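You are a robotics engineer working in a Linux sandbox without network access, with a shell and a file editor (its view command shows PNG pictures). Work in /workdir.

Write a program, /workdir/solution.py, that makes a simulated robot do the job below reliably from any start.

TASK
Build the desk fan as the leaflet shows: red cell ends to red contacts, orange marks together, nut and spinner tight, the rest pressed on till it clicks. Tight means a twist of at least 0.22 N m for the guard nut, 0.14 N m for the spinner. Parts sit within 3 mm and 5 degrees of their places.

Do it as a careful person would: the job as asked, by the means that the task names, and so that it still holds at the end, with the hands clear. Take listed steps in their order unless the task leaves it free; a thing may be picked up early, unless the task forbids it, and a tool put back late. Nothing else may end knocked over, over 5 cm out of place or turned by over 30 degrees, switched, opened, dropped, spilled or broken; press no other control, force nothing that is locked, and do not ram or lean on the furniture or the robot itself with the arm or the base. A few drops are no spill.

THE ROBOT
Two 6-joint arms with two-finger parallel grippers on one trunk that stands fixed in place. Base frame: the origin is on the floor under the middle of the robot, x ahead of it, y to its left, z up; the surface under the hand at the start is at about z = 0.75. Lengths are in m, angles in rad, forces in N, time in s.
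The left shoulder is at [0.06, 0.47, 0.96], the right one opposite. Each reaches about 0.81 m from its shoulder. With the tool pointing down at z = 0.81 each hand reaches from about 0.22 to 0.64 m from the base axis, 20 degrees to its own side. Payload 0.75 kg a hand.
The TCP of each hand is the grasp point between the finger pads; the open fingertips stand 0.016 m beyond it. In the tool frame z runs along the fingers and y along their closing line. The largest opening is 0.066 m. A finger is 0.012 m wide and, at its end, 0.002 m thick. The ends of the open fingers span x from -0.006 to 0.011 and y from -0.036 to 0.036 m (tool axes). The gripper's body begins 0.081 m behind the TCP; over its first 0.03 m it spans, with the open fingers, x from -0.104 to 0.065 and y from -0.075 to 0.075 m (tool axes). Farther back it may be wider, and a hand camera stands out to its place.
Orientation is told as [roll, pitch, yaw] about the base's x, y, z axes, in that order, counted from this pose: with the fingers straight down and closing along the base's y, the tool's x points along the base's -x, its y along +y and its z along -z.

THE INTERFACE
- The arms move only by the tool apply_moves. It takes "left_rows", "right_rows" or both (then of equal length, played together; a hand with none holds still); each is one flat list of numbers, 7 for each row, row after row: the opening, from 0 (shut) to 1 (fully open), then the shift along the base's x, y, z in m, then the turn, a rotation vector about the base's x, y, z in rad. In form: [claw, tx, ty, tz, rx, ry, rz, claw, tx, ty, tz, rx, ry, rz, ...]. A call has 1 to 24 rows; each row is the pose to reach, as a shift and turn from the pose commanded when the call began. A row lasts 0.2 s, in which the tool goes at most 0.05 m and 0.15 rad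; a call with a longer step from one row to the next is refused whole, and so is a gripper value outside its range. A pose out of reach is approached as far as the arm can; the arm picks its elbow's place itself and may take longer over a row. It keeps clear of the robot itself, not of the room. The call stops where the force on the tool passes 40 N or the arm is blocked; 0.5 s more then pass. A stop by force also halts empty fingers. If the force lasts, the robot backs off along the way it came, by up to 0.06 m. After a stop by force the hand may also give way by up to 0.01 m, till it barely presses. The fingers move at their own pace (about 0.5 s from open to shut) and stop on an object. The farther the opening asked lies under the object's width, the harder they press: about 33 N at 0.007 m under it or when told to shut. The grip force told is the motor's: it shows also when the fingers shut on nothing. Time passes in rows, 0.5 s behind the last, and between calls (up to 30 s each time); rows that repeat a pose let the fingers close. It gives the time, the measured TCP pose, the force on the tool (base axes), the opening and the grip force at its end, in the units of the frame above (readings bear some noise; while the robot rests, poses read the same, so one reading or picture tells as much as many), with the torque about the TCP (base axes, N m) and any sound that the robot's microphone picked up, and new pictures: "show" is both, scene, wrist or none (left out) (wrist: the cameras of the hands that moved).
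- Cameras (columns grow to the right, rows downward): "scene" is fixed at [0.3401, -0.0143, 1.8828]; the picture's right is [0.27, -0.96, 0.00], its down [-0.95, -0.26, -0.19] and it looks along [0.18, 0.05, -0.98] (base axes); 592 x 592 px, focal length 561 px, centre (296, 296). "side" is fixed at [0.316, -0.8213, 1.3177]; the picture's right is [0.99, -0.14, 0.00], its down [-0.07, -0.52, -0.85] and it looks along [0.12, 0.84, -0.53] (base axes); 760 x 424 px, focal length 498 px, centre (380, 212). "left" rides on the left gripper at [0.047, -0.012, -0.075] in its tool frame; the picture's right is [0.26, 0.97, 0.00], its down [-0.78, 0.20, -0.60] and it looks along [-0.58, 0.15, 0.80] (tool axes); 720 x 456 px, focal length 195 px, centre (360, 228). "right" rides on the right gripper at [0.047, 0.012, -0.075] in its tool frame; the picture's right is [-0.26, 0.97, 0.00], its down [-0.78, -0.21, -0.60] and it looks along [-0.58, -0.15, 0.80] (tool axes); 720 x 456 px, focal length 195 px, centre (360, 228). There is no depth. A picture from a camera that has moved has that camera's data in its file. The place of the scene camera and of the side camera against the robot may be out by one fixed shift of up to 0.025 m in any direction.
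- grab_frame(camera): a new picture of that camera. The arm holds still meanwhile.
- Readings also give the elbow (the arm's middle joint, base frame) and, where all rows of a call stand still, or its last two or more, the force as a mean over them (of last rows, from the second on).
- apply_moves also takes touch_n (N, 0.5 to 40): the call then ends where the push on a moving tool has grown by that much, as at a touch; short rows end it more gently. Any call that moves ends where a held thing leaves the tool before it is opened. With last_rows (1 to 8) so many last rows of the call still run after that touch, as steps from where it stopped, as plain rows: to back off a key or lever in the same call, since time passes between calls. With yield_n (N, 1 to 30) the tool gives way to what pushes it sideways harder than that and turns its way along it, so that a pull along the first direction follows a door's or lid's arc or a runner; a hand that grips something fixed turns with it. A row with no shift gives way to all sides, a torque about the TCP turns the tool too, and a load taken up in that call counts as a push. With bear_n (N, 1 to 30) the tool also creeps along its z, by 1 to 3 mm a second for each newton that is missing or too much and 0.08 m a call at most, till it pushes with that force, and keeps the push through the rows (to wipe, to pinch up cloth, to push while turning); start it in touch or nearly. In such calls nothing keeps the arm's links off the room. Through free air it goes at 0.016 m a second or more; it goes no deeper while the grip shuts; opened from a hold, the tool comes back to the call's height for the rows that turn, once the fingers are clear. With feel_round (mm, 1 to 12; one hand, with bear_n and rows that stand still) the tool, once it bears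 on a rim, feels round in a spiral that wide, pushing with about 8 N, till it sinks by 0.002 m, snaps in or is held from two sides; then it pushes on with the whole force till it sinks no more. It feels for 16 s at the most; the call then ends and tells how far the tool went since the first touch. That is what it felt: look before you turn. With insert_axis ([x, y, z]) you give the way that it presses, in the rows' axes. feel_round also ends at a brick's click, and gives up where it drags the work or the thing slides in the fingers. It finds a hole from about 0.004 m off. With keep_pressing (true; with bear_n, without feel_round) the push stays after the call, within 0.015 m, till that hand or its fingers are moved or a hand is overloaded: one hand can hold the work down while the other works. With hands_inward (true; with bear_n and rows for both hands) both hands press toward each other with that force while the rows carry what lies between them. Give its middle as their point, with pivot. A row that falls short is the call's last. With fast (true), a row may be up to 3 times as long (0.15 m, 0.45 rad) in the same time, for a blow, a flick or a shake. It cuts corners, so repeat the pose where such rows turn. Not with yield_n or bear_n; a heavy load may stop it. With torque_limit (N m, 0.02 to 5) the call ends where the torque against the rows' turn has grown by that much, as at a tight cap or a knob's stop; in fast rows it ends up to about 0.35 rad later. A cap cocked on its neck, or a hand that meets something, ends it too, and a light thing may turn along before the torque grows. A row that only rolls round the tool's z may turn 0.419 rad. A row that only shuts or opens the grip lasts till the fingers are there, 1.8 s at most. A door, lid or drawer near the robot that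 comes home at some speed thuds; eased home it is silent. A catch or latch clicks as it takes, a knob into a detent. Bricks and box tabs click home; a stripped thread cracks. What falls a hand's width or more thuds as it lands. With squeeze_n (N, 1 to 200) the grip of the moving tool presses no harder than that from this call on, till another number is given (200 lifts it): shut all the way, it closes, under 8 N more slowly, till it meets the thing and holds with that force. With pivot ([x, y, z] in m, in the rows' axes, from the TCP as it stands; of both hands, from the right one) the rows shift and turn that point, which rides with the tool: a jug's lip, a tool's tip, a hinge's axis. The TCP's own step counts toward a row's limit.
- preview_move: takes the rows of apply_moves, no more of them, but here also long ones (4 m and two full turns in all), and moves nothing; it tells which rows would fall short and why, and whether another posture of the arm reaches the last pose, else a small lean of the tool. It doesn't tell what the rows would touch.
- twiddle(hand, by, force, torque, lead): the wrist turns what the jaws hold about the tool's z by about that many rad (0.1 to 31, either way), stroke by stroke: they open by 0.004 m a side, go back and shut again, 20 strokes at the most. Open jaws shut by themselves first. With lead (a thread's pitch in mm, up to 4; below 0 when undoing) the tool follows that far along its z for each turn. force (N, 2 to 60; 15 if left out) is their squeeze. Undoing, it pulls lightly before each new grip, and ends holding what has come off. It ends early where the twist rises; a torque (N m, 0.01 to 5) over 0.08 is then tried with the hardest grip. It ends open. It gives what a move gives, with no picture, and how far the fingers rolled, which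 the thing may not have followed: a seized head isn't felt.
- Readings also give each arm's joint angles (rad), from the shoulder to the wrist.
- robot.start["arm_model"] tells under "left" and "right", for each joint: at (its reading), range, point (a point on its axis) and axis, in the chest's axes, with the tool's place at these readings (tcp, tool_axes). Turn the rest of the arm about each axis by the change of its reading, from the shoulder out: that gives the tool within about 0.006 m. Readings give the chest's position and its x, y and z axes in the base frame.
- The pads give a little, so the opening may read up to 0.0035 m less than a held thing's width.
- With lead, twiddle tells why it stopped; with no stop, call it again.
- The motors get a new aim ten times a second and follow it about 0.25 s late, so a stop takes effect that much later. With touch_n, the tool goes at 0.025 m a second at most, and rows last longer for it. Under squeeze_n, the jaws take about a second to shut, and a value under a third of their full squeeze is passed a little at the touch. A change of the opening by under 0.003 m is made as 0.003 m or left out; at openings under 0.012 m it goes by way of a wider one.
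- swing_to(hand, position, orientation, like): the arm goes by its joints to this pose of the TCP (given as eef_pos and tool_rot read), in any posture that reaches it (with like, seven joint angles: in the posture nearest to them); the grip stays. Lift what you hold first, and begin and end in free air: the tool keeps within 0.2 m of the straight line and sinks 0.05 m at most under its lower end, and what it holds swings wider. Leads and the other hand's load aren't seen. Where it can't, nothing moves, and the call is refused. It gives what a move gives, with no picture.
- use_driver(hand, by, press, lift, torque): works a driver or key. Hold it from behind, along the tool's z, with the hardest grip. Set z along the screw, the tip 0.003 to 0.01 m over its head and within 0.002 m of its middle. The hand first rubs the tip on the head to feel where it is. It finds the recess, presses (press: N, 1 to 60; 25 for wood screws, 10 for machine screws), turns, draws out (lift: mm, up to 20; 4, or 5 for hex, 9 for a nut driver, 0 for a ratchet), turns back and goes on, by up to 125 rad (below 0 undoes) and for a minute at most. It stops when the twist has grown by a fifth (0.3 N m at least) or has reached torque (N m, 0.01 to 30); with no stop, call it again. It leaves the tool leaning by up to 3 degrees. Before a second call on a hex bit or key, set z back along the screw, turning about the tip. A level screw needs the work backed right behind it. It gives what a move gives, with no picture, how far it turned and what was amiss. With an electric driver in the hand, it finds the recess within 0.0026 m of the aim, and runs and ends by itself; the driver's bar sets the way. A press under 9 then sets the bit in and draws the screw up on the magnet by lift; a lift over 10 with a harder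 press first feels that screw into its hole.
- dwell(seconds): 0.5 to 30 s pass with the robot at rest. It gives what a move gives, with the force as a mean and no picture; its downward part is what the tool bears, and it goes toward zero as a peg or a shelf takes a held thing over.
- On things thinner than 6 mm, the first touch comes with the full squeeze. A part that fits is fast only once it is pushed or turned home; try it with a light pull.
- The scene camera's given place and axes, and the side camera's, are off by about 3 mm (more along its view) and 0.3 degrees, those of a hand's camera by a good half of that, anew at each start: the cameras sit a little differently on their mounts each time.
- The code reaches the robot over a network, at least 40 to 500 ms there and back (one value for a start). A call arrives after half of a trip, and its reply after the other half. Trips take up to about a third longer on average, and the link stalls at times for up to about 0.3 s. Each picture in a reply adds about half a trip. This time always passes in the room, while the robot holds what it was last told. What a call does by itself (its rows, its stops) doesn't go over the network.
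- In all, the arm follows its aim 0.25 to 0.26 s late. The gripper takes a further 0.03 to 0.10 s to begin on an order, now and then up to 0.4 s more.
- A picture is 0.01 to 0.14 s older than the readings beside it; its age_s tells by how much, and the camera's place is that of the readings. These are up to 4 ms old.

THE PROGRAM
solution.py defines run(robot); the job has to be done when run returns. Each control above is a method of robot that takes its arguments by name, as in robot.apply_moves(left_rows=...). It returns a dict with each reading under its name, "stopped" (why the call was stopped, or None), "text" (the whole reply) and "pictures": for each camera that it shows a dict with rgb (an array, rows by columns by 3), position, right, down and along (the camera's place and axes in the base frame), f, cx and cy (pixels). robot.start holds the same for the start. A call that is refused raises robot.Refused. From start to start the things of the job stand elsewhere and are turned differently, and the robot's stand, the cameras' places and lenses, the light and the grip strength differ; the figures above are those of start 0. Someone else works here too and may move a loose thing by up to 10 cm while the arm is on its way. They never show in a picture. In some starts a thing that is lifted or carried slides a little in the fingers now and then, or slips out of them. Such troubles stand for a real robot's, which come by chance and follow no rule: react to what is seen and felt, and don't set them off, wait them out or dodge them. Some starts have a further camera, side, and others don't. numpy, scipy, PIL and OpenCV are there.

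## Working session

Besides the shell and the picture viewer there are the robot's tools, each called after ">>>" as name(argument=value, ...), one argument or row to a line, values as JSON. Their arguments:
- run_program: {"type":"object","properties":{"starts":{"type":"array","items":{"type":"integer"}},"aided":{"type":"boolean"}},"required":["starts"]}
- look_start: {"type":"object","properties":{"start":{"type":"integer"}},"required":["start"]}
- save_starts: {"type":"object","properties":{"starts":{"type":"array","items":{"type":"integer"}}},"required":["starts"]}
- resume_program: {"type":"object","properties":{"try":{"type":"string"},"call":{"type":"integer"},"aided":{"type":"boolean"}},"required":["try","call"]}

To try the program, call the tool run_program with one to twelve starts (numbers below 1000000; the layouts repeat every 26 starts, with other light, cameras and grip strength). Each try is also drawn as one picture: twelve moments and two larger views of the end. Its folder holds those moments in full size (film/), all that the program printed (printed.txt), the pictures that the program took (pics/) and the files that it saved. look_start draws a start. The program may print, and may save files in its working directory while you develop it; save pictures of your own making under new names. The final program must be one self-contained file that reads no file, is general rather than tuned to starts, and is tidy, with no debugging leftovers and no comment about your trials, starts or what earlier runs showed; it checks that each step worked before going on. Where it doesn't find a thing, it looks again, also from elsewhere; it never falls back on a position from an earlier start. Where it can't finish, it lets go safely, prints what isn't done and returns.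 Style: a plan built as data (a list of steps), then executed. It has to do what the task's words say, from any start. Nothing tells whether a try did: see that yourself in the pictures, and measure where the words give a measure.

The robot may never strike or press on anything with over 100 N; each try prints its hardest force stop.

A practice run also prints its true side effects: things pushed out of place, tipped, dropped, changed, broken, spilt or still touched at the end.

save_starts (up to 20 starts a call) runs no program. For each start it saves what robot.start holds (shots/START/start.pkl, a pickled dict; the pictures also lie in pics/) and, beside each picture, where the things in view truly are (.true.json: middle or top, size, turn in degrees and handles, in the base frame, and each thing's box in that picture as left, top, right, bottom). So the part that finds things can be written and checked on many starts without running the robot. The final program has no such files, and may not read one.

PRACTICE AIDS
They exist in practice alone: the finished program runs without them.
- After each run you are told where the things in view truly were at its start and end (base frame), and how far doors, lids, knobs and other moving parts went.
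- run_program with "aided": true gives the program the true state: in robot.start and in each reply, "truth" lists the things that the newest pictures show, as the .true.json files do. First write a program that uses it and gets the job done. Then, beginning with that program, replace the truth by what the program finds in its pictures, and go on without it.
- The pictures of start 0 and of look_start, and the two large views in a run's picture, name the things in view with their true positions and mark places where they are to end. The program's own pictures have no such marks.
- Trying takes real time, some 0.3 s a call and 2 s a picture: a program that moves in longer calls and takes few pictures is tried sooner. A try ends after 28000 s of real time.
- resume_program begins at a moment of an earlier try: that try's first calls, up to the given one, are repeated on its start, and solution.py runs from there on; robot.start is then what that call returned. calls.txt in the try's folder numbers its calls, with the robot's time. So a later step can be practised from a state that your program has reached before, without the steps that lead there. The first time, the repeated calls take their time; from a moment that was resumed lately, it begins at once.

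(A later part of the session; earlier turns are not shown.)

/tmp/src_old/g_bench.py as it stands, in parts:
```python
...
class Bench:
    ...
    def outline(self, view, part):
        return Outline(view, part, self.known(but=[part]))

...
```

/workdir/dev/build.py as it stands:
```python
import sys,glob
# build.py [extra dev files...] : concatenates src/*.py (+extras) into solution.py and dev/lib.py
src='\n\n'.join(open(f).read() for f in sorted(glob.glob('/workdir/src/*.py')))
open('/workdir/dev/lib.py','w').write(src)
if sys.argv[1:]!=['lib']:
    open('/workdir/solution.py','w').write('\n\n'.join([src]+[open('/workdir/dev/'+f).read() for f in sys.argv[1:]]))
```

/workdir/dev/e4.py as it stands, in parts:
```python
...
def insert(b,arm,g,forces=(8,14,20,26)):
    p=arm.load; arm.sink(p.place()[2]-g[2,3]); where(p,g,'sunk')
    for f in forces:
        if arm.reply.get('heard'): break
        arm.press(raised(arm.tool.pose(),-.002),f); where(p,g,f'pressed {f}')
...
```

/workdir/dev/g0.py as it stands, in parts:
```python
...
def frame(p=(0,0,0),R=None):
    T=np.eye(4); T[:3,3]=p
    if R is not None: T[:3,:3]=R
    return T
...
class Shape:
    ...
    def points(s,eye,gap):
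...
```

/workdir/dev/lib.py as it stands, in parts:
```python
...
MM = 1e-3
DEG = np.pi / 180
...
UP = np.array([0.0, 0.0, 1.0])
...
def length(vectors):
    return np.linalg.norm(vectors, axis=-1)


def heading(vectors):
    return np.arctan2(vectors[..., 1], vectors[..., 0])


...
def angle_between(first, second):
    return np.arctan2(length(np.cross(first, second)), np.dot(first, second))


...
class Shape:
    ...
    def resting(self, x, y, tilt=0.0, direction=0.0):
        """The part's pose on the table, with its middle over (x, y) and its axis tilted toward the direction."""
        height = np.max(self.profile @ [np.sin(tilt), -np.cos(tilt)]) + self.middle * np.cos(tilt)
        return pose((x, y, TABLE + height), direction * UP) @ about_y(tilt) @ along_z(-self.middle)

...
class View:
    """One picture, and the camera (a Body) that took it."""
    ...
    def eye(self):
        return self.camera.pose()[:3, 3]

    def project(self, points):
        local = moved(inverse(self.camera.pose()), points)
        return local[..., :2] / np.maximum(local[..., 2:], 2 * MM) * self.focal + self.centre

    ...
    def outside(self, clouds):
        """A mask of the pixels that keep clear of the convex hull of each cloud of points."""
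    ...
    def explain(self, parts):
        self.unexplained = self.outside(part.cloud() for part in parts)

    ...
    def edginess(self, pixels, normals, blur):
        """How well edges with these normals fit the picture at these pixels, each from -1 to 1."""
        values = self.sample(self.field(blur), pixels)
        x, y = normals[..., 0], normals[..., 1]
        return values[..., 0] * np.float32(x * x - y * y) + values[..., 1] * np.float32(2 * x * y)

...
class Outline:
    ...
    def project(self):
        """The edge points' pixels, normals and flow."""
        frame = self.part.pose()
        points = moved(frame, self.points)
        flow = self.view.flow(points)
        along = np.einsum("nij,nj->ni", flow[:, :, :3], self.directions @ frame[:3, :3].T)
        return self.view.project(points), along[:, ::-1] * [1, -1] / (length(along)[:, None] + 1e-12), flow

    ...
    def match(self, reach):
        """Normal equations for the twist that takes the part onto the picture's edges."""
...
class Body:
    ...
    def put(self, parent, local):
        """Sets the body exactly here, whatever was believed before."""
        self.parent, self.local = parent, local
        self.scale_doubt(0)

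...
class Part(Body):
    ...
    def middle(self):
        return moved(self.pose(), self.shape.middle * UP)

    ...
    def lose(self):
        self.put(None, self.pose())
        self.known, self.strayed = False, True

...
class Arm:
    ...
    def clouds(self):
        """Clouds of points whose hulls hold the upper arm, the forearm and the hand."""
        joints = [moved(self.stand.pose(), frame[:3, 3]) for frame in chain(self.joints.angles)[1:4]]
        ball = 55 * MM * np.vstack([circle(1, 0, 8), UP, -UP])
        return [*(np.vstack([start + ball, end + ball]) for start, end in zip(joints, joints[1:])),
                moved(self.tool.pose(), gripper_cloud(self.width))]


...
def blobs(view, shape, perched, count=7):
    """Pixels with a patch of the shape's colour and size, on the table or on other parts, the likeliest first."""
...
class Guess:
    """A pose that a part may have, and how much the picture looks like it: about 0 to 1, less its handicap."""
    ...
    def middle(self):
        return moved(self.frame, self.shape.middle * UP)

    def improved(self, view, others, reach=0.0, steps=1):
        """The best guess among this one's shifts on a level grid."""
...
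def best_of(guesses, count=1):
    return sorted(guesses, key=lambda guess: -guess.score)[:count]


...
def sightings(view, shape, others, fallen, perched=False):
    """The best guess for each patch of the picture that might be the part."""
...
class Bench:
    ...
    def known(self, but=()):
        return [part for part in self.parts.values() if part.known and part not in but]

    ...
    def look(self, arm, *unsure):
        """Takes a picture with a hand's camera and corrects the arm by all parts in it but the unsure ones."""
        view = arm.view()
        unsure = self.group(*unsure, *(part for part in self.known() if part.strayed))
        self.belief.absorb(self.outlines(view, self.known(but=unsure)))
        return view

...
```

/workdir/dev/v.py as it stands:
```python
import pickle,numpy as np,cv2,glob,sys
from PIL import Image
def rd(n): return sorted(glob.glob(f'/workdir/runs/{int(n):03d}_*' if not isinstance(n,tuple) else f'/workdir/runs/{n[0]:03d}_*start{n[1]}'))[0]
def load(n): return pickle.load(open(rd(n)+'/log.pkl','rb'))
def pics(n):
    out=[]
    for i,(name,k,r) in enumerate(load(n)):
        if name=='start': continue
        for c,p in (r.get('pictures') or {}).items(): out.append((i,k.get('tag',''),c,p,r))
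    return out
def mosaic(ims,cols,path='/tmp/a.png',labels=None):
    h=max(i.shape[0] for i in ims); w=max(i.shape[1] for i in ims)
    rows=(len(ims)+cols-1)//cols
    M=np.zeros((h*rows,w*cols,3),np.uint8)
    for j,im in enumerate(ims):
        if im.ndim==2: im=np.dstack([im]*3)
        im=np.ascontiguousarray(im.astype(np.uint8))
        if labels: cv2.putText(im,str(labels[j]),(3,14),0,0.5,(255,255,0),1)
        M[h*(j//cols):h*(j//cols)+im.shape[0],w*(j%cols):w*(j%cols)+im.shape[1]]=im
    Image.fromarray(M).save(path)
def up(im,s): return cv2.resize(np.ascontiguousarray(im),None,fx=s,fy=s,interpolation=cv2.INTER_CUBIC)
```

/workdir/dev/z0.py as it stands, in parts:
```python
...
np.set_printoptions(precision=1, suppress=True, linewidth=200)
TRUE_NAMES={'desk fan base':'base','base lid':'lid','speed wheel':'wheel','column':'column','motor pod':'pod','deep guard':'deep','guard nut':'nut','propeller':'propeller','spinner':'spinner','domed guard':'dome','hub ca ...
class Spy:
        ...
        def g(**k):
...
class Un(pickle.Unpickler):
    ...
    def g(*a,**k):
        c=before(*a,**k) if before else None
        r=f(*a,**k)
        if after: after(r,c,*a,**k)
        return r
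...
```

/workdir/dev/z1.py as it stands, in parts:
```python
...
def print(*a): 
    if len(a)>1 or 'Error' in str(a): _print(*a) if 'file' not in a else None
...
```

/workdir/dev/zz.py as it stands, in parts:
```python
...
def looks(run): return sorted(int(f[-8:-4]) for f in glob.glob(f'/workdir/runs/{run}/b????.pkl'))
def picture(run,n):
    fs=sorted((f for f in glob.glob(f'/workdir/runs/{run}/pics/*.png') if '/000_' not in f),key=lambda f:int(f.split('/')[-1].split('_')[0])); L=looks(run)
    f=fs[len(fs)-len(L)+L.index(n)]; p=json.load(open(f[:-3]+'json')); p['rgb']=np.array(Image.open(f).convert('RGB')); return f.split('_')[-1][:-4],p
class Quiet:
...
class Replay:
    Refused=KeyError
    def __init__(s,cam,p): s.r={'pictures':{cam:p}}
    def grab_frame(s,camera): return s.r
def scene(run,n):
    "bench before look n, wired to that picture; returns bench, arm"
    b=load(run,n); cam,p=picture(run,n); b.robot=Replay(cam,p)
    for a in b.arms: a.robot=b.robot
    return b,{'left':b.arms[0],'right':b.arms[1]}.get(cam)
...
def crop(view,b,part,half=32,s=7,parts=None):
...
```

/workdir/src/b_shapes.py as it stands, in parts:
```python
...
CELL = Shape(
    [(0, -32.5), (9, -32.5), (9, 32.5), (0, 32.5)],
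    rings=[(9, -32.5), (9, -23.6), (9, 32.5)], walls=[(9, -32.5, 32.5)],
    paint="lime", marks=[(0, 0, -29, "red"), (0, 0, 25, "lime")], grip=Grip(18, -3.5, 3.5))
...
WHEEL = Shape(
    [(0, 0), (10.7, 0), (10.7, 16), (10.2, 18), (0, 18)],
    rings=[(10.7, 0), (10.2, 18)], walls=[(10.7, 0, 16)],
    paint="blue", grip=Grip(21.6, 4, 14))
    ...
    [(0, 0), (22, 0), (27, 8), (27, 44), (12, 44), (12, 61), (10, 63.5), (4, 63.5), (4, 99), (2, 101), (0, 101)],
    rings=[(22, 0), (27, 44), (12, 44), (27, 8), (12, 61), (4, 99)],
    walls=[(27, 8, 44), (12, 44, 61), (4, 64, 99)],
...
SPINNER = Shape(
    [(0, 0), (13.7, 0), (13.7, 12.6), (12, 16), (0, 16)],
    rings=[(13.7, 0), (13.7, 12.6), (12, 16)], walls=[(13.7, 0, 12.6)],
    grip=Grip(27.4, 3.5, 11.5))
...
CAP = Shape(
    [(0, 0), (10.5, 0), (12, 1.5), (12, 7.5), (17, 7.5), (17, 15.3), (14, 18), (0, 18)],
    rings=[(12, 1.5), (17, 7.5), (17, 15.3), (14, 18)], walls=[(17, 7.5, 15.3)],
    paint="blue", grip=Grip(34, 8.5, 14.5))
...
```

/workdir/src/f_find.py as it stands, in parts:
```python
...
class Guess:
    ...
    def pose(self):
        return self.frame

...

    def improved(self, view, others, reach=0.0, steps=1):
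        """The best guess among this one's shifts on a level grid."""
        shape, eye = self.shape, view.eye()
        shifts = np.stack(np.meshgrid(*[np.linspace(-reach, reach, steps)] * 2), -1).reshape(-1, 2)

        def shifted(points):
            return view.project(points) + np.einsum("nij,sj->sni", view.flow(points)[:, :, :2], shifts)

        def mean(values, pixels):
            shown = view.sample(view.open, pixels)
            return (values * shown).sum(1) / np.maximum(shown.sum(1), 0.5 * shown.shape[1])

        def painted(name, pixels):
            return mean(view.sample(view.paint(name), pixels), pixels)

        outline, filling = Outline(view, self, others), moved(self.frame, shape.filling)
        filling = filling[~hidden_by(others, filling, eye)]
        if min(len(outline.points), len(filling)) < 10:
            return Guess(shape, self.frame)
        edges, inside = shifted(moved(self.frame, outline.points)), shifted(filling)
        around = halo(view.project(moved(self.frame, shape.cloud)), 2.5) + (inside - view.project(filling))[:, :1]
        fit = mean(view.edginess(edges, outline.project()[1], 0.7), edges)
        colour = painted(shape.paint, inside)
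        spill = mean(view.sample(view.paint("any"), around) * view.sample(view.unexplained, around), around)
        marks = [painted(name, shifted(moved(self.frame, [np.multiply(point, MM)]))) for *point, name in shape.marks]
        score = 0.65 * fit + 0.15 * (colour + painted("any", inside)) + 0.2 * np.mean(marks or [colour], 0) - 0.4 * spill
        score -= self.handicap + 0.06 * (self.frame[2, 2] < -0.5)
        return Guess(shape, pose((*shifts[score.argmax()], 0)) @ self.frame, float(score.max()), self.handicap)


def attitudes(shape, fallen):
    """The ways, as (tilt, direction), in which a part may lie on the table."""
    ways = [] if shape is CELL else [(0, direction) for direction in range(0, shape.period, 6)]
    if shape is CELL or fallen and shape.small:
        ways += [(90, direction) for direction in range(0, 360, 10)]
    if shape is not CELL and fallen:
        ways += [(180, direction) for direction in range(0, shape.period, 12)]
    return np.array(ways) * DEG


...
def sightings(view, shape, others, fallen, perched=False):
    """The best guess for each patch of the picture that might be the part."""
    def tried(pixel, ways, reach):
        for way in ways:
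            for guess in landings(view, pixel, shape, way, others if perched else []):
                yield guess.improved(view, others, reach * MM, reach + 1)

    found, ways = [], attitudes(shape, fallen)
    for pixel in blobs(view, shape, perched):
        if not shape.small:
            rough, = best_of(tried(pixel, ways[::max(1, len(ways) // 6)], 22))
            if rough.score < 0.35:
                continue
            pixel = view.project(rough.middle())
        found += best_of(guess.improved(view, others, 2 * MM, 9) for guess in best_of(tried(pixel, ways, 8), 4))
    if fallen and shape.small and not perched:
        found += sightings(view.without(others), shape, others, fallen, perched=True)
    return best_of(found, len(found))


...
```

```bash
cd /workdir && python dev/build.py z0.py && cd dev && cat > t23.py <<'E'
from zz import *
ims=[]
for run,n,name,xy,yaw in [('042_start2',43,'column',(.461,-.296),18),('042_start13',206,'column',(.327,-.194),-126),('042_start5',45,'motor pod',(.505,.089),-120),('042_start5',445,'column',(.455,-.411),-2),('042_start2',46,'column',(.461,-.296),18),('042_start5',48,'motor pod',(.505,.089),-120)]:
    b,arm=scene(run,n); p=b.parts[name]
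    if arm: view=b.look(arm)
    else:
        view=View(b.robot.grab_frame(camera='scene')['pictures']['scene'],b.camera); view.open*=view.outside(c for a in b.arms for c in a.clouds())
    view.explain(b.known())
    bl=blobs(view,p.shape,False); c=view.project(np.r_[xy,.764])
    print(run,n,'blob dist',np.sort(length(bl-c))[:3] if len(bl) else None, np.argmin(length(bl-c)) if len(bl) else None)
    gs=sightings(view,p.shape,b.known(),True)
    print([(round(g.score,2),(g.middle()*1e3).round(),round(angle_between(g.frame[:3,2],UP)/DEG),round(heading(g.frame[:3,2])/DEG)) for g in gs[:3]])
    best=best_of(Guess(p.shape,p.shape.resting(*xy,90*DEG,d*DEG)).improved(view,b.known(),20*MM,41) for d in range(0,360,4))[0]
    print(' truth-near',round(best.score,2),best.middle()*1e3,heading(best.frame[:3,2])/DEG)
    p.put(None,best.frame); ims.append(crop(view,b,p,half=40 if not arm else 70,s=6 if not arm else 3))
mosaic(ims,3)
E
python t23.py
```

```text
042_start2 43 blob dist [437.3] 0
[(0.2, array([736., -92., 795.]), 0, 0)]
 truth-near 0.0 [ 461.  -296.   764.2] 0.0
042_start13 206 blob dist [ 13.6 293.7] 0
[(0.47, array([ 344., -207.,  764.]), 90, 150), (0.35, array([ 687., -321.,  766.]), 90, -80), (0.34, array([444., -75., 783.]), 90, -80)]
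 truth-near 0.66 [ 334.  -200.   764.2] 144.0
042_start5 45 blob dist [15.5] 0
[(0.57, array([493., 101., 777.]), 90, -30), (0.34, array([484., 114., 803.]), 90, 50), (0.26, array([432.,  -3., 792.]), 90, -160)]
 truth-near 0.43 [497. 107. 777.] 51.99999999999999
042_start5 445 blob dist [  7.8  10.7 147.8] 0
[(0.58, array([ 465., -422.,  764.]), 90, -90), (0.41, array([520., -53., 788.]), 90, -90), (0.4, array([ 465., -404.,  764.]), 90, 90)]
 truth-near 0.65 [ 466.  -418.   764.2] -91.99999999999999
042_start2 46 blob dist [10.7] 0
[(0.49, array([ 452., -265.,  764.]), 90, -70), (0.33, array([ 318., -132.,  815.]), 0, 0), (0.33, array([ 470., -430.,  772.]), 90, 130)]
 truth-near 0.74 [ 460.  -283.   764.2] -72.00000000000001
042_start5 48 blob dist [169.9 174.2] 0
[(0.39, array([458., -40., 799.]), 90, 40), (0.38, array([504., -46., 785.]), 90, 80), (0.33, array([ 644., -380.,  790.]), 90, -110)]
 truth-near 0.06 [518. 100. 777.] 24.0
```

View /tmp/a.png

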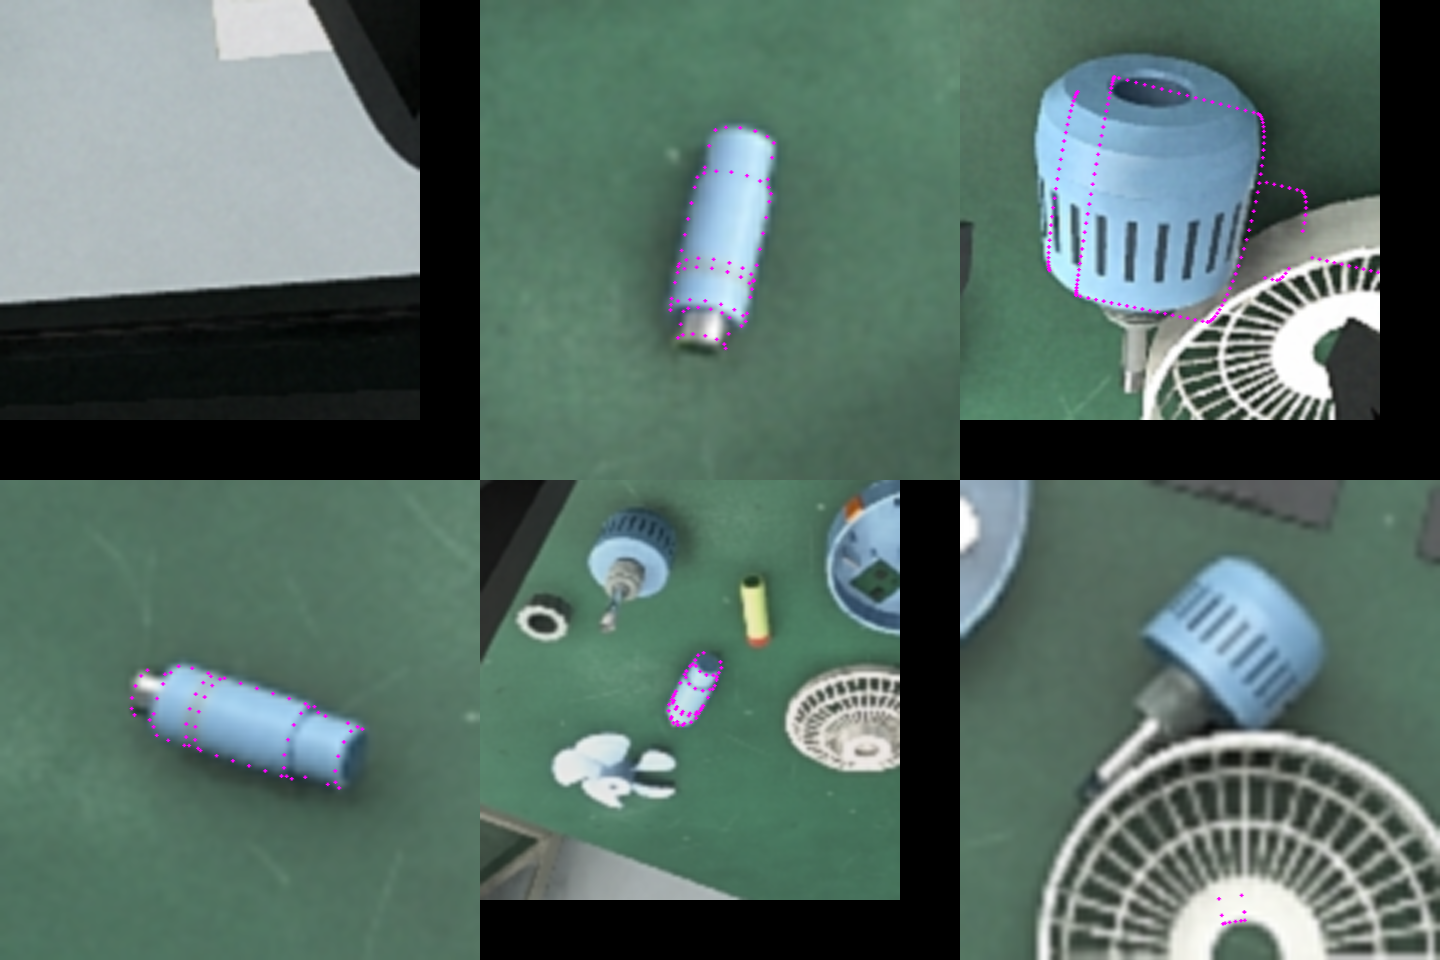

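```bash
cd /workdir && python - <<'E'
import sys; sys.path.insert(0,'dev'); from ed import *
sub('dev/zz.py',("; L=looks(run)\n","; L=[int(l.split()[0]) for l in open(f'/workdir/runs/{run}/log.txt') if ' grab_frame ' in l]\n"))
sub('src/f_find.py',("""        if not shape.small:
            rough, = best_of(tried(pixel, ways[::max(1, len(ways) // 6)], 22))
""","""        if not shape.small or fallen and shape.top > 50 * MM:
            rough, = best_of(tried(pixel, ways[::max(1, len(ways) // (36 if shape.small else 6))], 26))
"""))
E
python dev/build.py z0.py && cd dev && time python t23.py
```

```text
042_start2 43 blob dist [  2.8  14.4 148.8] 1
[(0.6, array([ 460., -285.,  764.]), 90, -70), (0.59, array([ 460., -285.,  764.]), 90, -70), (0.47, array([520., -31., 796.]), 0, 0)]
 truth-near 0.6 [ 460.  -285.   764.2] -72.00000000000001
042_start13 206 blob dist [ 13.6 293.7] 0
[(0.65, array([ 333., -200.,  764.]), 90, 140), (0.4, array([512., -48., 776.]), 90, 130), (0.37, array([455., -77., 774.]), 90, -90)]
 truth-near 0.66 [ 334.  -200.   764.2] 144.0
042_start5 45 blob dist [ 14.7 169.9 175.1] 0
[(0.66, array([492., 102., 777.]), 90, -30), (0.45, array([496., 100., 803.]), 90, -30), (0.4, array([462., -40., 799.]), 90, 40)]
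 truth-near 0.65 [492. 102. 777.] -32.00000000000001
042_start5 445 blob dist [  7.8  10.7 147.8] 0
[(0.66, array([ 465., -418.,  764.]), 90, -90), (0.66, array([ 465., -418.,  764.]), 90, -90), (0.43, array([444., -49., 776.]), 90, 180)]
 truth-near 0.65 [ 466.  -418.   764.2] -91.99999999999999
042_start2 46 blob dist [33.2] 0
[(0.76, array([ 460., -285.,  764.]), 90, -70), (0.41, array([ 474., -434.,  776.]), 90, 130), (0.4, array([ 310., -156.,  829.]), 0, 0)]
 truth-near 0.8 [ 460.  -285.   764.2] -72.00000000000001
042_start5 48 blob dist [15.5] 0
[(0.57, array([492., 101., 777.]), 90, -30)]
 truth-near 0.42 [497. 107. 777.] 51.99999999999999
real	1m7.409s
user	1m4.429s
sys	0m4.940s
```

View /tmp/a.png

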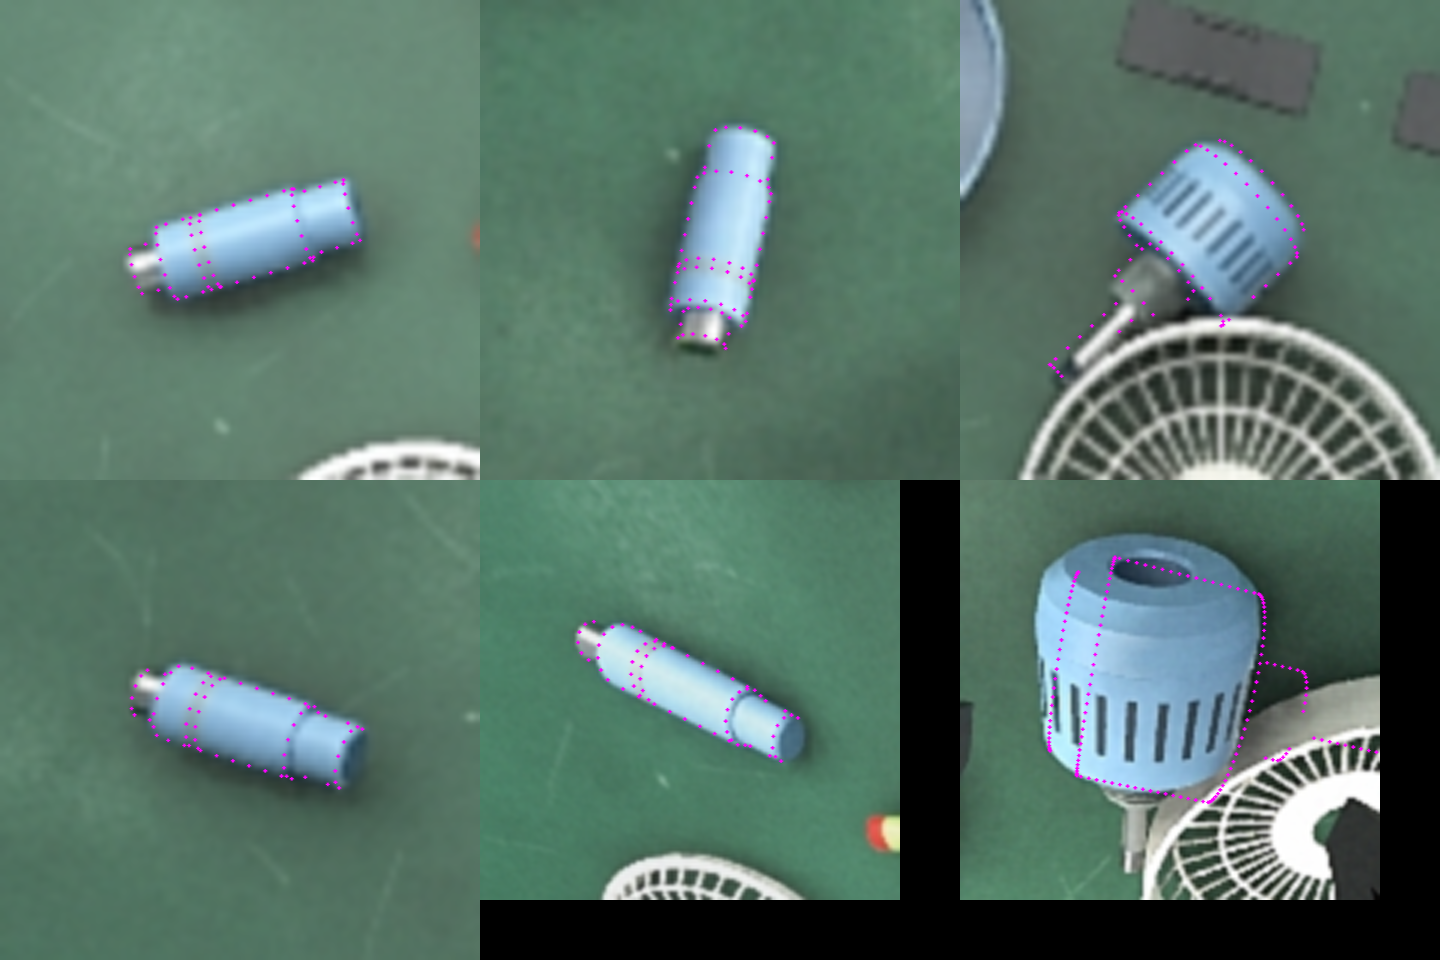

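```bash
cd /workdir && dev/S 042_start21 'adopt wheel|take wheel' ; dev/S 042_start13 'adopt cap|take cap'; dev/S 042_start1 'adopt (cap|spinner)|take (cap|spinner)'; dev/S 042_start7 'adopt (wheel|spinner)|take (wheel|spinner)'; dev/S 042_start21 'adopt cap|take cap'
```

```text
## 042_start21: 96 take wheel l 0.1 38/0/0/1 > 38/0/0/4|113 adopt wheel 1.03 [323.9 240.5 750.] tilt 0 [4.9 -3.5 0.] [(0, -174)]|116 adopt wheel 0.95 [324. 239.8 768.] tilt 180 [5. -4.2 18.] [(0, -174)]|116 take wheel l RELAY 19.1 36/-21/17/-37 > 38/-39/41/140|142 adopt wheel 0.9 [379.8 250. 760.7] tilt 90 [13.8 -1. 14.7] [(90, 108)]|142 take wheel l RELAY 7.2 38/16/-22/127 > 51/-1/45/91|166 adopt wheel 0.88 [390.6 73.5 768.] tilt 180 [5.6 -3.5 18.] [(180, -173)]|166 take wheel l RELAY 21.6 52/-12/14/-48 > 51/-2/-54/-92|190 adopt wheel 0.97 [388.9 75.3 760.7] tilt 90 [12.9 1.3 14.7] [(86, -41)]|190 take wheel l RELAY 6.3 51/0/-45/-90 > 42/-25/-10/21|215 adopt wheel 0.92 [391.1 223.3 768.] tilt 180 [5.1 -3.7 18.] [(180, 141)]|215 take wheel l RELAY 22.5 42/-22/40/122 > 42/-21/-31/0|241 adopt wheel 0.88 [402.6 213.3 760.7] tilt 90 [9.6 -11.7 14.7] [(86, -155)]|246 take wheel l RELAY 8.1 41/21/20/-159 > 51/7/-45/-76|271 adopt wheel 0.93 [391. 74.9 750.] tilt 0 [6. -4.1 0.] [(0, 92)]|271 take wheel l 0.0 52/0/0/0 > 38/0/0/42|
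## 042_start13: 143 take cap l 0.2 38/0/0/-2 > 36/0/0/2|160 adopt cap 1.03 [305. 164.3 750.] tilt 0 [9. -6.7 0.] [(180, 32)]|162 adopt cap 0.97 [305.2 164.2 750.] tilt 0 [9.2 -6.8 0.] [(180, 32)]|162 take cap l 0.0 39/0/0/9 > 36/0/0/4|
## 042_start1: 99 take spinner r 0.5 54/0/0/-3 > 51/0/0/-4|117 adopt spinner 0.76 [425.7 68.1 763.7] tilt 90 [-2.3 -5.9 18.7] [(85, 67)]|123 adopt spinner 0.75 [425.8 68. 763.7] tilt 90 [-2.2 -6. 18.7] [(85, 67)]|128 adopt spinner 0.75 [426.1 68. 763.7] tilt 90 [-1.9 -6. 18.7] [(85, 67)]|132 adopt spinner 0.78 [427.3 58.4 763.7] tilt 90 [-0.7 -15.6 18.7] [(85, 67)]|138 adopt spinner 0.62 [866.2 -3.5 763.7] tilt 90 [438.2 -77.5 18.7] []|149 adopt spinner 0.75 [425.8 68.1 763.7] tilt 90 [-2.2 -5.9 18.7] [(85, 67)]|152 adopt spinner 0.67 [440.6 65.3 763.7] tilt 90 [12.6 -8.7 18.7] [(85, 67)]|152 take spinner l RELAY 6.3 54/35/-32/-23 > 50/-12/-25/57|176 adopt spinner 0.82 [391. 99. 750.] tilt 0 [4. -7. 0.] [(0, -61)]|176 take spinner l 0.6 50/8/-1/-8 > 59/8/0/-2|394 take cap l 0.5 55/0/0/20 > 40/0/0/2|411 adopt cap 1.04 [414.7 272.5 750.] tilt 0 [2.7 -8.5 0.] [(180, 166)]|414 adopt cap 0.94 [416. 273.3 768.] tilt 180 [4. -7.7 18.] [(180, 166)]|414 take cap l RELAY 19.0 41/-22/16/-35 > 50/-1/54/79|439 adopt cap 0.97 [368.2 73. 750.] tilt 0 [4.2 -8. 0.] [(0, -131)]|439 take cap l 0.0 50/0/0/-2 > 40/0/0/2|
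## 042_start7: 146 take wheel l 0.2 47/0/0/6 > 43/0/0/3|163 adopt wheel 0.93 [412.5 246. 750.] tilt 0 [7.5 -7. 2.] [(90, 1)]|166 adopt wheel 0.95 [413.1 236.4 760.7] tilt 90 [8.1 -16.6 12.7] [(90, 1)]|166 take wheel l RELAY 7.1 41/15/23/-125 > 50/6/45/81|191 adopt wheel 0.91 [539.1 326.4 768.] tilt 180 [8.1 -7.6 18.] [(180, 159)]|191 take wheel l RELAY 20.8 51/-26/7/-15 > 52/3/54/86|215 adopt wheel 0.88 [568.8 365.5 760.7] tilt 90 [9.8 1.5 14.7] [(86, -19)]|215 take wheel l RELAY 7.5 52/-1/-18/86 > 52/3/54/86|238 adopt wheel 0.94 [566.8 348.6 750.] tilt 0 [8.8 -7.4 0.] [(0, -75)]|238 take wheel l 0.0 52/0/0/-3 > 43/0/0/3|266 take spinner r 1.0 55/0/0/0 > 32/0/0/-3|286 adopt spinner 0.81 [392.4 -179.5 763.7] tilt 90 [7.4 -15.5 18.7] [(85, 164)]|289 adopt spinner 0.76 [392.9 -179.9 763.7] tilt 90 [7.9 -15.9 18.7] [(85, 164)]|289 take spinner r RELAY 14.2 45/6/-7/-47 > 34/9/-1/-5|313 adopt spinner 0.73 [334. -281.1 763.7] tilt 90 [3. -12.1 18.7] [(85, 118)]|313 take spinner r RELAY 6.6 35/-27/11/0 > 34/-18/42/111|339 adopt spinner 0.85 [341. -274.1 750.] tilt 0 [9. -7.1 0.] [(0, -40)]|339 take spinner r 0.0 34/0/0/-5 > 32/0/0/-2|
## 042_start21: 466 take cap l 0.3 47/0/0/5 > 44/0/0/7|483 adopt cap 0.9 [486.1 327.8 750.] tilt 0 [-16.9 -26.2 0.] []|486 adopt cap 0.73 [486.7 337.6 767.] tilt 90 [-16.3 -16.4 17.] []|486 take cap l RELAY 6.5 45/-4/-18/77 > 51/0/54/90|510 adopt cap 0.98 [566.2 382.1 750.] tilt 0 [63.2 28.1 0.] []|510 take cap l 0.0 52/0/0/0 > 44/0/0/6|
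```

```bash
cd /workdir/dev && cat > t24.py <<'E'
from zz import *
ims=[]
L=[('042_start21',116,'speed wheel'),('042_start21',166,'speed wheel'),('042_start21',142,'speed wheel'),('042_start13',162,'hub cap'),('042_start1',414,'hub cap'),('042_start1',439,'hub cap'),('042_start21',486,'hub cap'),('042_start21',510,'hub cap'),('042_start1',152,'spinner'),('042_start7',289,'spinner'),('042_start7',313,'spinner'),('042_start7',339,'spinner')]
for run,n,name in L:
    b,arm=scene(run,n); p=b.parts[name]; view=b.look(arm)
    ims.append(crop(view,b,p,half=45,s=4,parts=[]))
mosaic(ims,4,labels=[f'{r[4:]} {n}' for r,n,_ in L])
E
python t24.py
```

```text
(no output)
```

View /tmp/a.png

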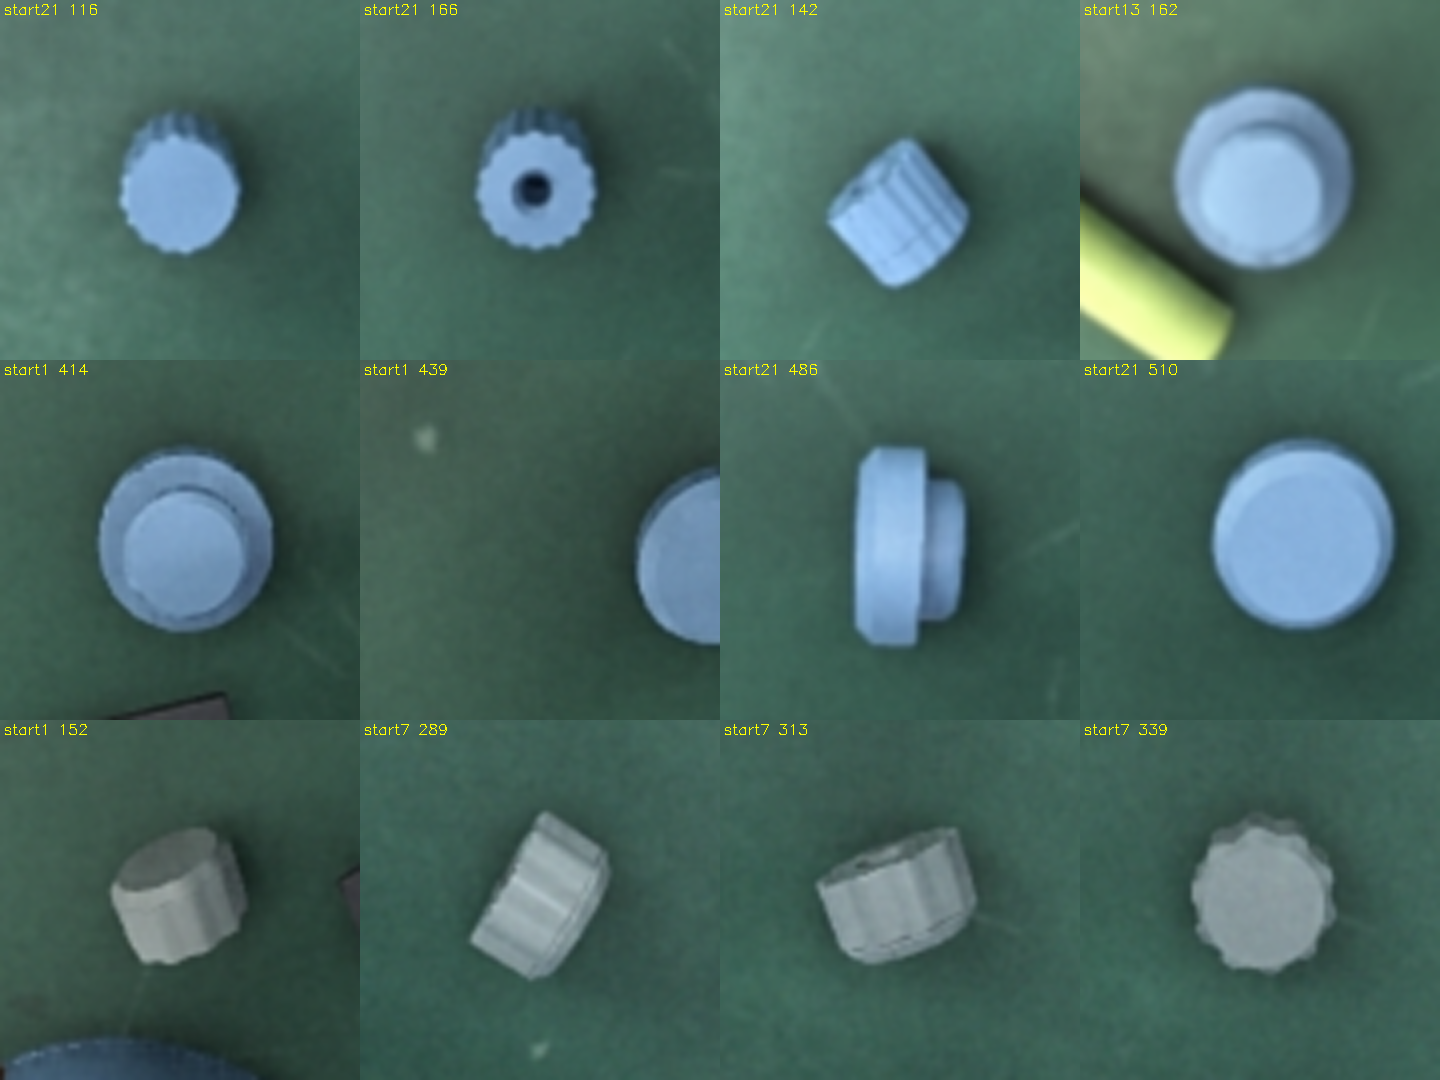

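```bash
cd /workdir && python - <<'E'
import sys; sys.path.insert(0,'dev'); from ed import *
sub('src/b_shapes.py',
("rings=[(10.7, 0), (10.2, 18)]","rings=[(10.7, 0), (10.2, 18), (3.5, 0)]"),
("rings=[(13.7, 0), (13.7, 12.6), (12, 16)]","rings=[(13.7, 0), (13.7, 12.6), (12, 16), (4.3, 0)]"),
("rings=[(22, 0), (27, 44),","rings=[(9.5, 0), (22, 0), (27, 44),"))
sub('src/f_find.py',
("""        fit = mean(view.edginess(edges, outline.project()[1], 0.7), edges)
""","""        fits = view.edginess(edges, outline.project()[1], 0.7)
        fit, inner = mean(fits, edges), length(outline.points[:, :2]) < 0.75 * shape.radius
        if self.frame[2, 2] < -0.5 and inner.any():
            fit += 0.5 * (fits[:, inner].mean(1) - 0.35)
"""),
("""        score -= self.handicap + 0.06 * (self.frame[2, 2] < -0.5)
        return Guess(shape, pose((*shifts[score.argmax()], 0)) @ self.frame, float(score.max()), self.handicap)
""","""        return Guess(shape, pose((*shifts[score.argmax()], 0)) @ self.frame, score.max() - self.handicap, self.handicap)
"""),
("""    def improved(self""","""    def turned(self, angle):
        return Guess(self.shape, pose(self.middle(), angle * UP) @ pose(-self.middle()) @ self.frame, 0.0, self.handicap)

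    def improved(self"""),
("""        found += best_of(guess.improved(view, others, 2 * MM, 9) for guess in best_of(tried(pixel, ways, 8), 4))
""","""        found += best_of(guess.turned(angle * DEG).improved(view, others, 2 * MM, 9)
                         for guess in best_of(tried(pixel, ways, 8), 4) for angle in (0, -3, 3))
"""),
("    if shape is not CELL and fallen:","    if fallen and shape in (WHEEL, SPINNER, CAP):"),
)
E
python dev/build.py z0.py && cd dev && cat > t25.py <<'E'
from zz import *
import glob
ims=[]
for d in sorted(glob.glob('/workdir/runs/042*')):
    run=d.split('/')[-1]
    for l in open(d+'/log.txt'):
        m=re.match(r'\s*@ (\d+) adopt (wheel|spinner|cap|nut|pod|column) (\S+) .*tilt (\d+).*\[\((\d+)',l)
        if not m: continue
        n=int(m[1]); b,arm=scene(run,n); p=[q for q in b.parts.values() if m[2] in q.name][0]
        if not arm or n<40: continue
        p.lose(); view=b.look(arm); view.explain(b.known())
        if length(view.eye()-p.middle())>.25: continue
        gs=sightings(view,p.shape,b.known(),True)
        if not gs: print(run,n,'none'); continue
        g=gs[0]; alt=[best_of(Guess(p.shape,p.shape.resting(*g.middle()[:2],t*DEG,a*DEG)).improved(view,b.known(),5*MM,21) for a in (range(0,360,10) if t==90 else [0]))[0].score for t in (0,90,180)]
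        print(run[4:],n,m[2],'true',m[5],'was',m[4],'now',round(angle_between(g.frame[:3,2],UP)/DEG),round(g.score,2),[round(float(x),2) for x in alt],[round(float(x.score),2) for x in gs[1:3]])
        if m[2]=='nut': ims.append(crop(view,b,p,half=45,s=4,parts=[]))
mosaic(ims,4)
E
time python t25.py
```

```text
start1 48 wheel true 90 was 90 now 90 1.0 [0.74, 1.0, 0.63] [0.57, 0.47]
start1 73 wheel true 0 was 0 now 0 0.93 [0.93, 0.7, 0.73] [0.51, 0.5]
start1 152 spinner true 85 was 90 now 90 0.67 [0.62, 0.67, 0.51] [0.49, 0.47]
start1 176 spinner true 0 was 0 now 0 0.82 [0.82, 0.59, 0.6] [0.53, 0.49]Traceback (most recent call last):
  File "/workdir/dev/t25.py", line 13, in <module>
    gs=sightings(view,p.shape,b.known(),True)
  File "/workdir/solution.py", line 1072, in sightings
    found += sightings(view.without(others), shape, others, fallen, perched=True)
             ~~~~~~~~~^^^^^^^^^^^^^^^^^^^^^^^^^^^^^^^^^^^^^^^^^^^^^^^^^^^^^^^^^^^
  File "/workdir/solution.py", line 1065, in sightings
    rough, = best_of(tried(pixel, ways[::max(1, len(ways) // (36 if shape.small else 6))], 26))
    ^^^^^^
ValueError: not enough values to unpack (expected 1, got 0)

real	0m19.479s
user	0m18.063s
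sys	0m0.295s
```

View /tmp/a.png

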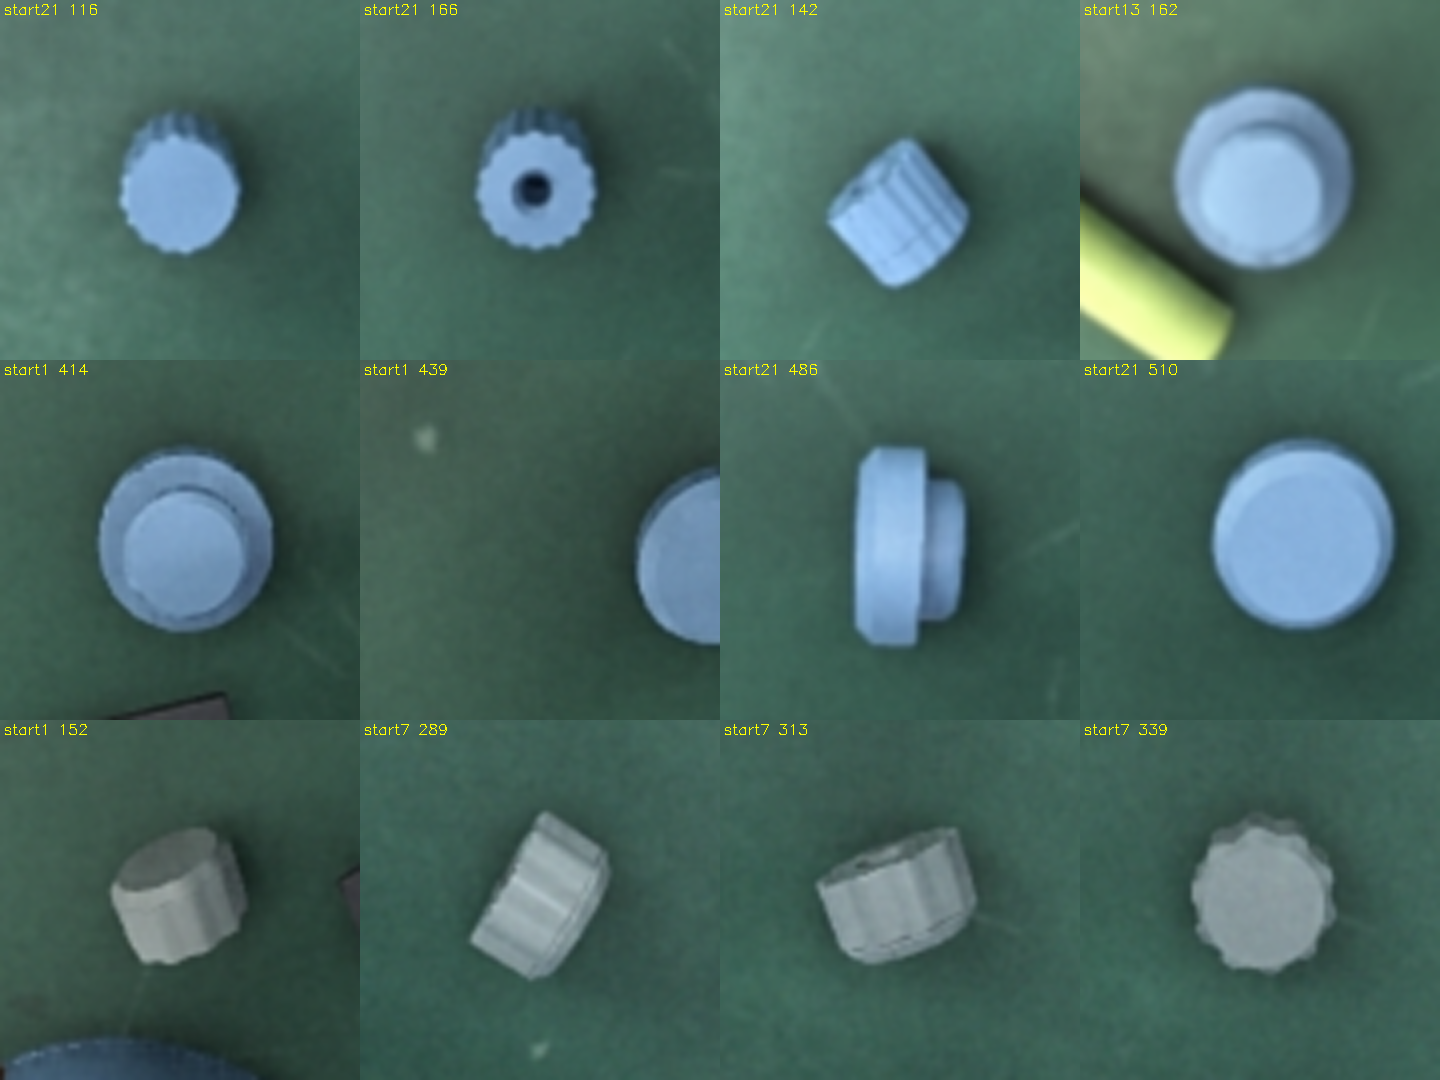

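```bash
cd /workdir && python - <<'E'
import sys; sys.path.insert(0,'dev'); from ed import *
sub('src/f_find.py',
("""            rough, = best_of(tried(pixel, ways[::max(1, len(ways) // (36 if shape.small else 6))], 26))
            if rough.score < 0.35:
                continue
            pixel = view.project(rough.middle())
""","""            rough = best_of(tried(pixel, ways[::1 if shape.small else max(1, len(ways) // 6)], 24))
            if not rough or rough[0].score < 0.35:
                continue
            pixel = view.project(rough[0].middle())
"""))
E
python dev/build.py z0.py && cd dev && time python t25.py
```

```text
start1 48 wheel true 90 was 90 now 90 1.0 [0.74, 1.0, 0.63] [0.57, 0.47]
start1 73 wheel true 0 was 0 now 0 0.93 [0.93, 0.7, 0.73] [0.51, 0.5]
start1 152 spinner true 85 was 90 now 90 0.67 [0.62, 0.67, 0.51] [0.49, 0.47]
start1 176 spinner true 0 was 0 now 0 0.82 [0.82, 0.59, 0.6] [0.53, 0.49]
start1 246 pod true 0 was 0 now 0 0.88 [0.89, 0.45, 0.22] []
start1 294 nut true 0 was 0 now 0 0.87 [0.87, 0.27, 1.02] [0.51, 0.51]
start1 341 column true 90 was 90 now 90 0.84 [0.11, 0.84, 0.15] [0.42, 0.41]
start1 366 column true 0 was 0 now 0 0.92 [0.92, 0.38, 0.71] [0.43, 0.39]
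start1 414 cap true 180 was 180 now 180 1.08 [0.9, 0.55, 1.08] [0.29]
start1 439 cap true 0 was 0 now 0 0.98 [0.98, 0.58, 0.8] [0.43, 0.41]
start13 45 spinner true 0 was 0 now 0 0.92 [0.92, 0.62, 0.72] [0.51, 0.5]
start13 92 nut true 90 was 90 now 90 1.0 [0.35, 0.85, 0.31] [0.45, 0.44]
start13 115 nut true 180 was 0 now 0 0.87 [0.87, 0.3, 1.02] [0.46, 0.43]
start13 162 cap true 180 was 0 now 180 1.05 [0.96, 0.57, 1.04] [0.47, 0.4]
start13 463 wheel true 90 was 90 now 90 1.05 [0.8, 1.0, 0.63] []
start13 487 wheel true 0 was 0 now 0 1.0 [1.0, 0.74, 0.81] [0.6]
start2 303 cap true 0 was 0 now 0 0.98 [0.98, 0.58, 0.77] [0.27]
start2 351 wheel true 90 was 90 now 90 0.99 [0.74, 0.97, 0.62] [0.38]
start2 378 wheel true 0 was 0 now 0 0.98 [0.98, 0.73, 0.78] []
start2 426 nut true 180 was 0 now 0 0.8 [0.79, 0.26, 0.91] [0.53, 0.43]
start2 473 pod true 90 was 90 now 90 0.79 [0.33, 0.68, 0.11] [0.42]
start2 496 pod true 0 was 0 now 0 0.84 [0.84, 0.42, 0.28] []
start21 45 pod true 90 was 90 now 90 0.72 [0.27, 0.63, 0.06] []
start21 68 pod true 0 was 0 now 0 0.8 [0.81, 0.43, 0.23] [0.39]
start21 116 wheel true 0 was 180 now 0 0.94 [0.93, 0.7, 0.78] [0.41, 0.41]
start21 142 wheel true 90 was 90 now 90 0.9 [0.67, 0.91, 0.49] [0.46, 0.45]
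start21 166 wheel true 180 was 180 now 180 1.11 [0.87, 0.65, 1.09] [0.55, 0.5]
start21 190 wheel true 86 was 90 now 90 0.97 [0.73, 0.97, 0.6] [0.53, 0.51]
start21 215 wheel true 180 was 180 now 180 1.11 [0.87, 0.64, 1.12] [0.48, 0.44]
start21 241 wheel true 86 was 90 now 90 0.91 [0.67, 0.89, 0.49] [0.51, 0.48]
start21 271 wheel true 0 was 0 now 0 0.93 [0.93, 0.7, 0.75] [0.56, 0.53]
start21 321 column true 90 was 90 now 90 0.86 [0.1, 0.78, 0.14] [0.52, 0.43]
start21 344 column true 0 was 0 now 0 0.9 [0.9, 0.39, 0.63] [0.44, 0.4]
start21 391 spinner true 0 was 0 now 0 0.86 [0.86, 0.6, 0.66] [0.49, 0.47]
start21 438 nut true 180 was 0 now 0 0.8 [0.8, 0.28, 0.93] [0.41, 0.4]
start5 352 pod true 90 was 90 now 90 0.62 [0.37, 0.62, -0.08] [0.39]
start5 375 pod true 90 was 90 now 90 0.69 [0.35, 0.64, 0.04] []
start5 399 pod true 0 was 0 now 0 0.87 [0.87, 0.46, 0.22] []
start5 479 column true 90 was 90 now 90 0.86 [0.1, 0.83, 0.15] [0.43]
start5 503 column true 0 was 0 now 0 0.87 [0.87, 0.36, 0.63] [0.36]
start7 71 pod true 0 was 0 now 0 0.83 [0.83, 0.42, 0.26] [0.4]
start7 118 nut true 0 was 0 now 0 0.79 [0.79, 0.25, 0.95] [0.43, 0.37]
start7 166 wheel true 90 was 90 now 90 0.95 [0.71, 0.95, 0.56] [0.5, 0.46]
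start7 191 wheel true 180 was 180 now 180 1.11 [0.89, 0.67, 1.1] [0.41, 0.37]
start7 215 wheel true 86 was 90 now 90 0.89 [0.72, 0.88, 0.58] [0.28, 0.25]
start7 238 wheel true 0 was 0 now 0 0.94 [0.94, 0.7, 0.74] [0.27, 0.25]
start7 289 spinner true 85 was 90 now 90 0.79 [0.57, 0.78, 0.45] [0.57, 0.54]
start7 313 spinner true 85 was 90 now 90 0.71 [0.56, 0.71, 0.43] [0.5, 0.47]
start7 339 spinner true 0 was 0 now 0 0.86 [0.85, 0.57, 0.64] [0.49, 0.48]
start7 385 cap true 0 was 0 now 0 0.9 [0.91, 0.57, 0.68] [0.37, 0.37]
start7 435 column true 90 was 90 now 90 0.83 [0.09, 0.82, 0.14] []
start7 460 column true 0 was 0 now 0 0.91 [0.91, 0.4, 0.63] [0.63, 0.51]
real	2m58.603s
user	2m58.169s
sys	0m1.465s
```

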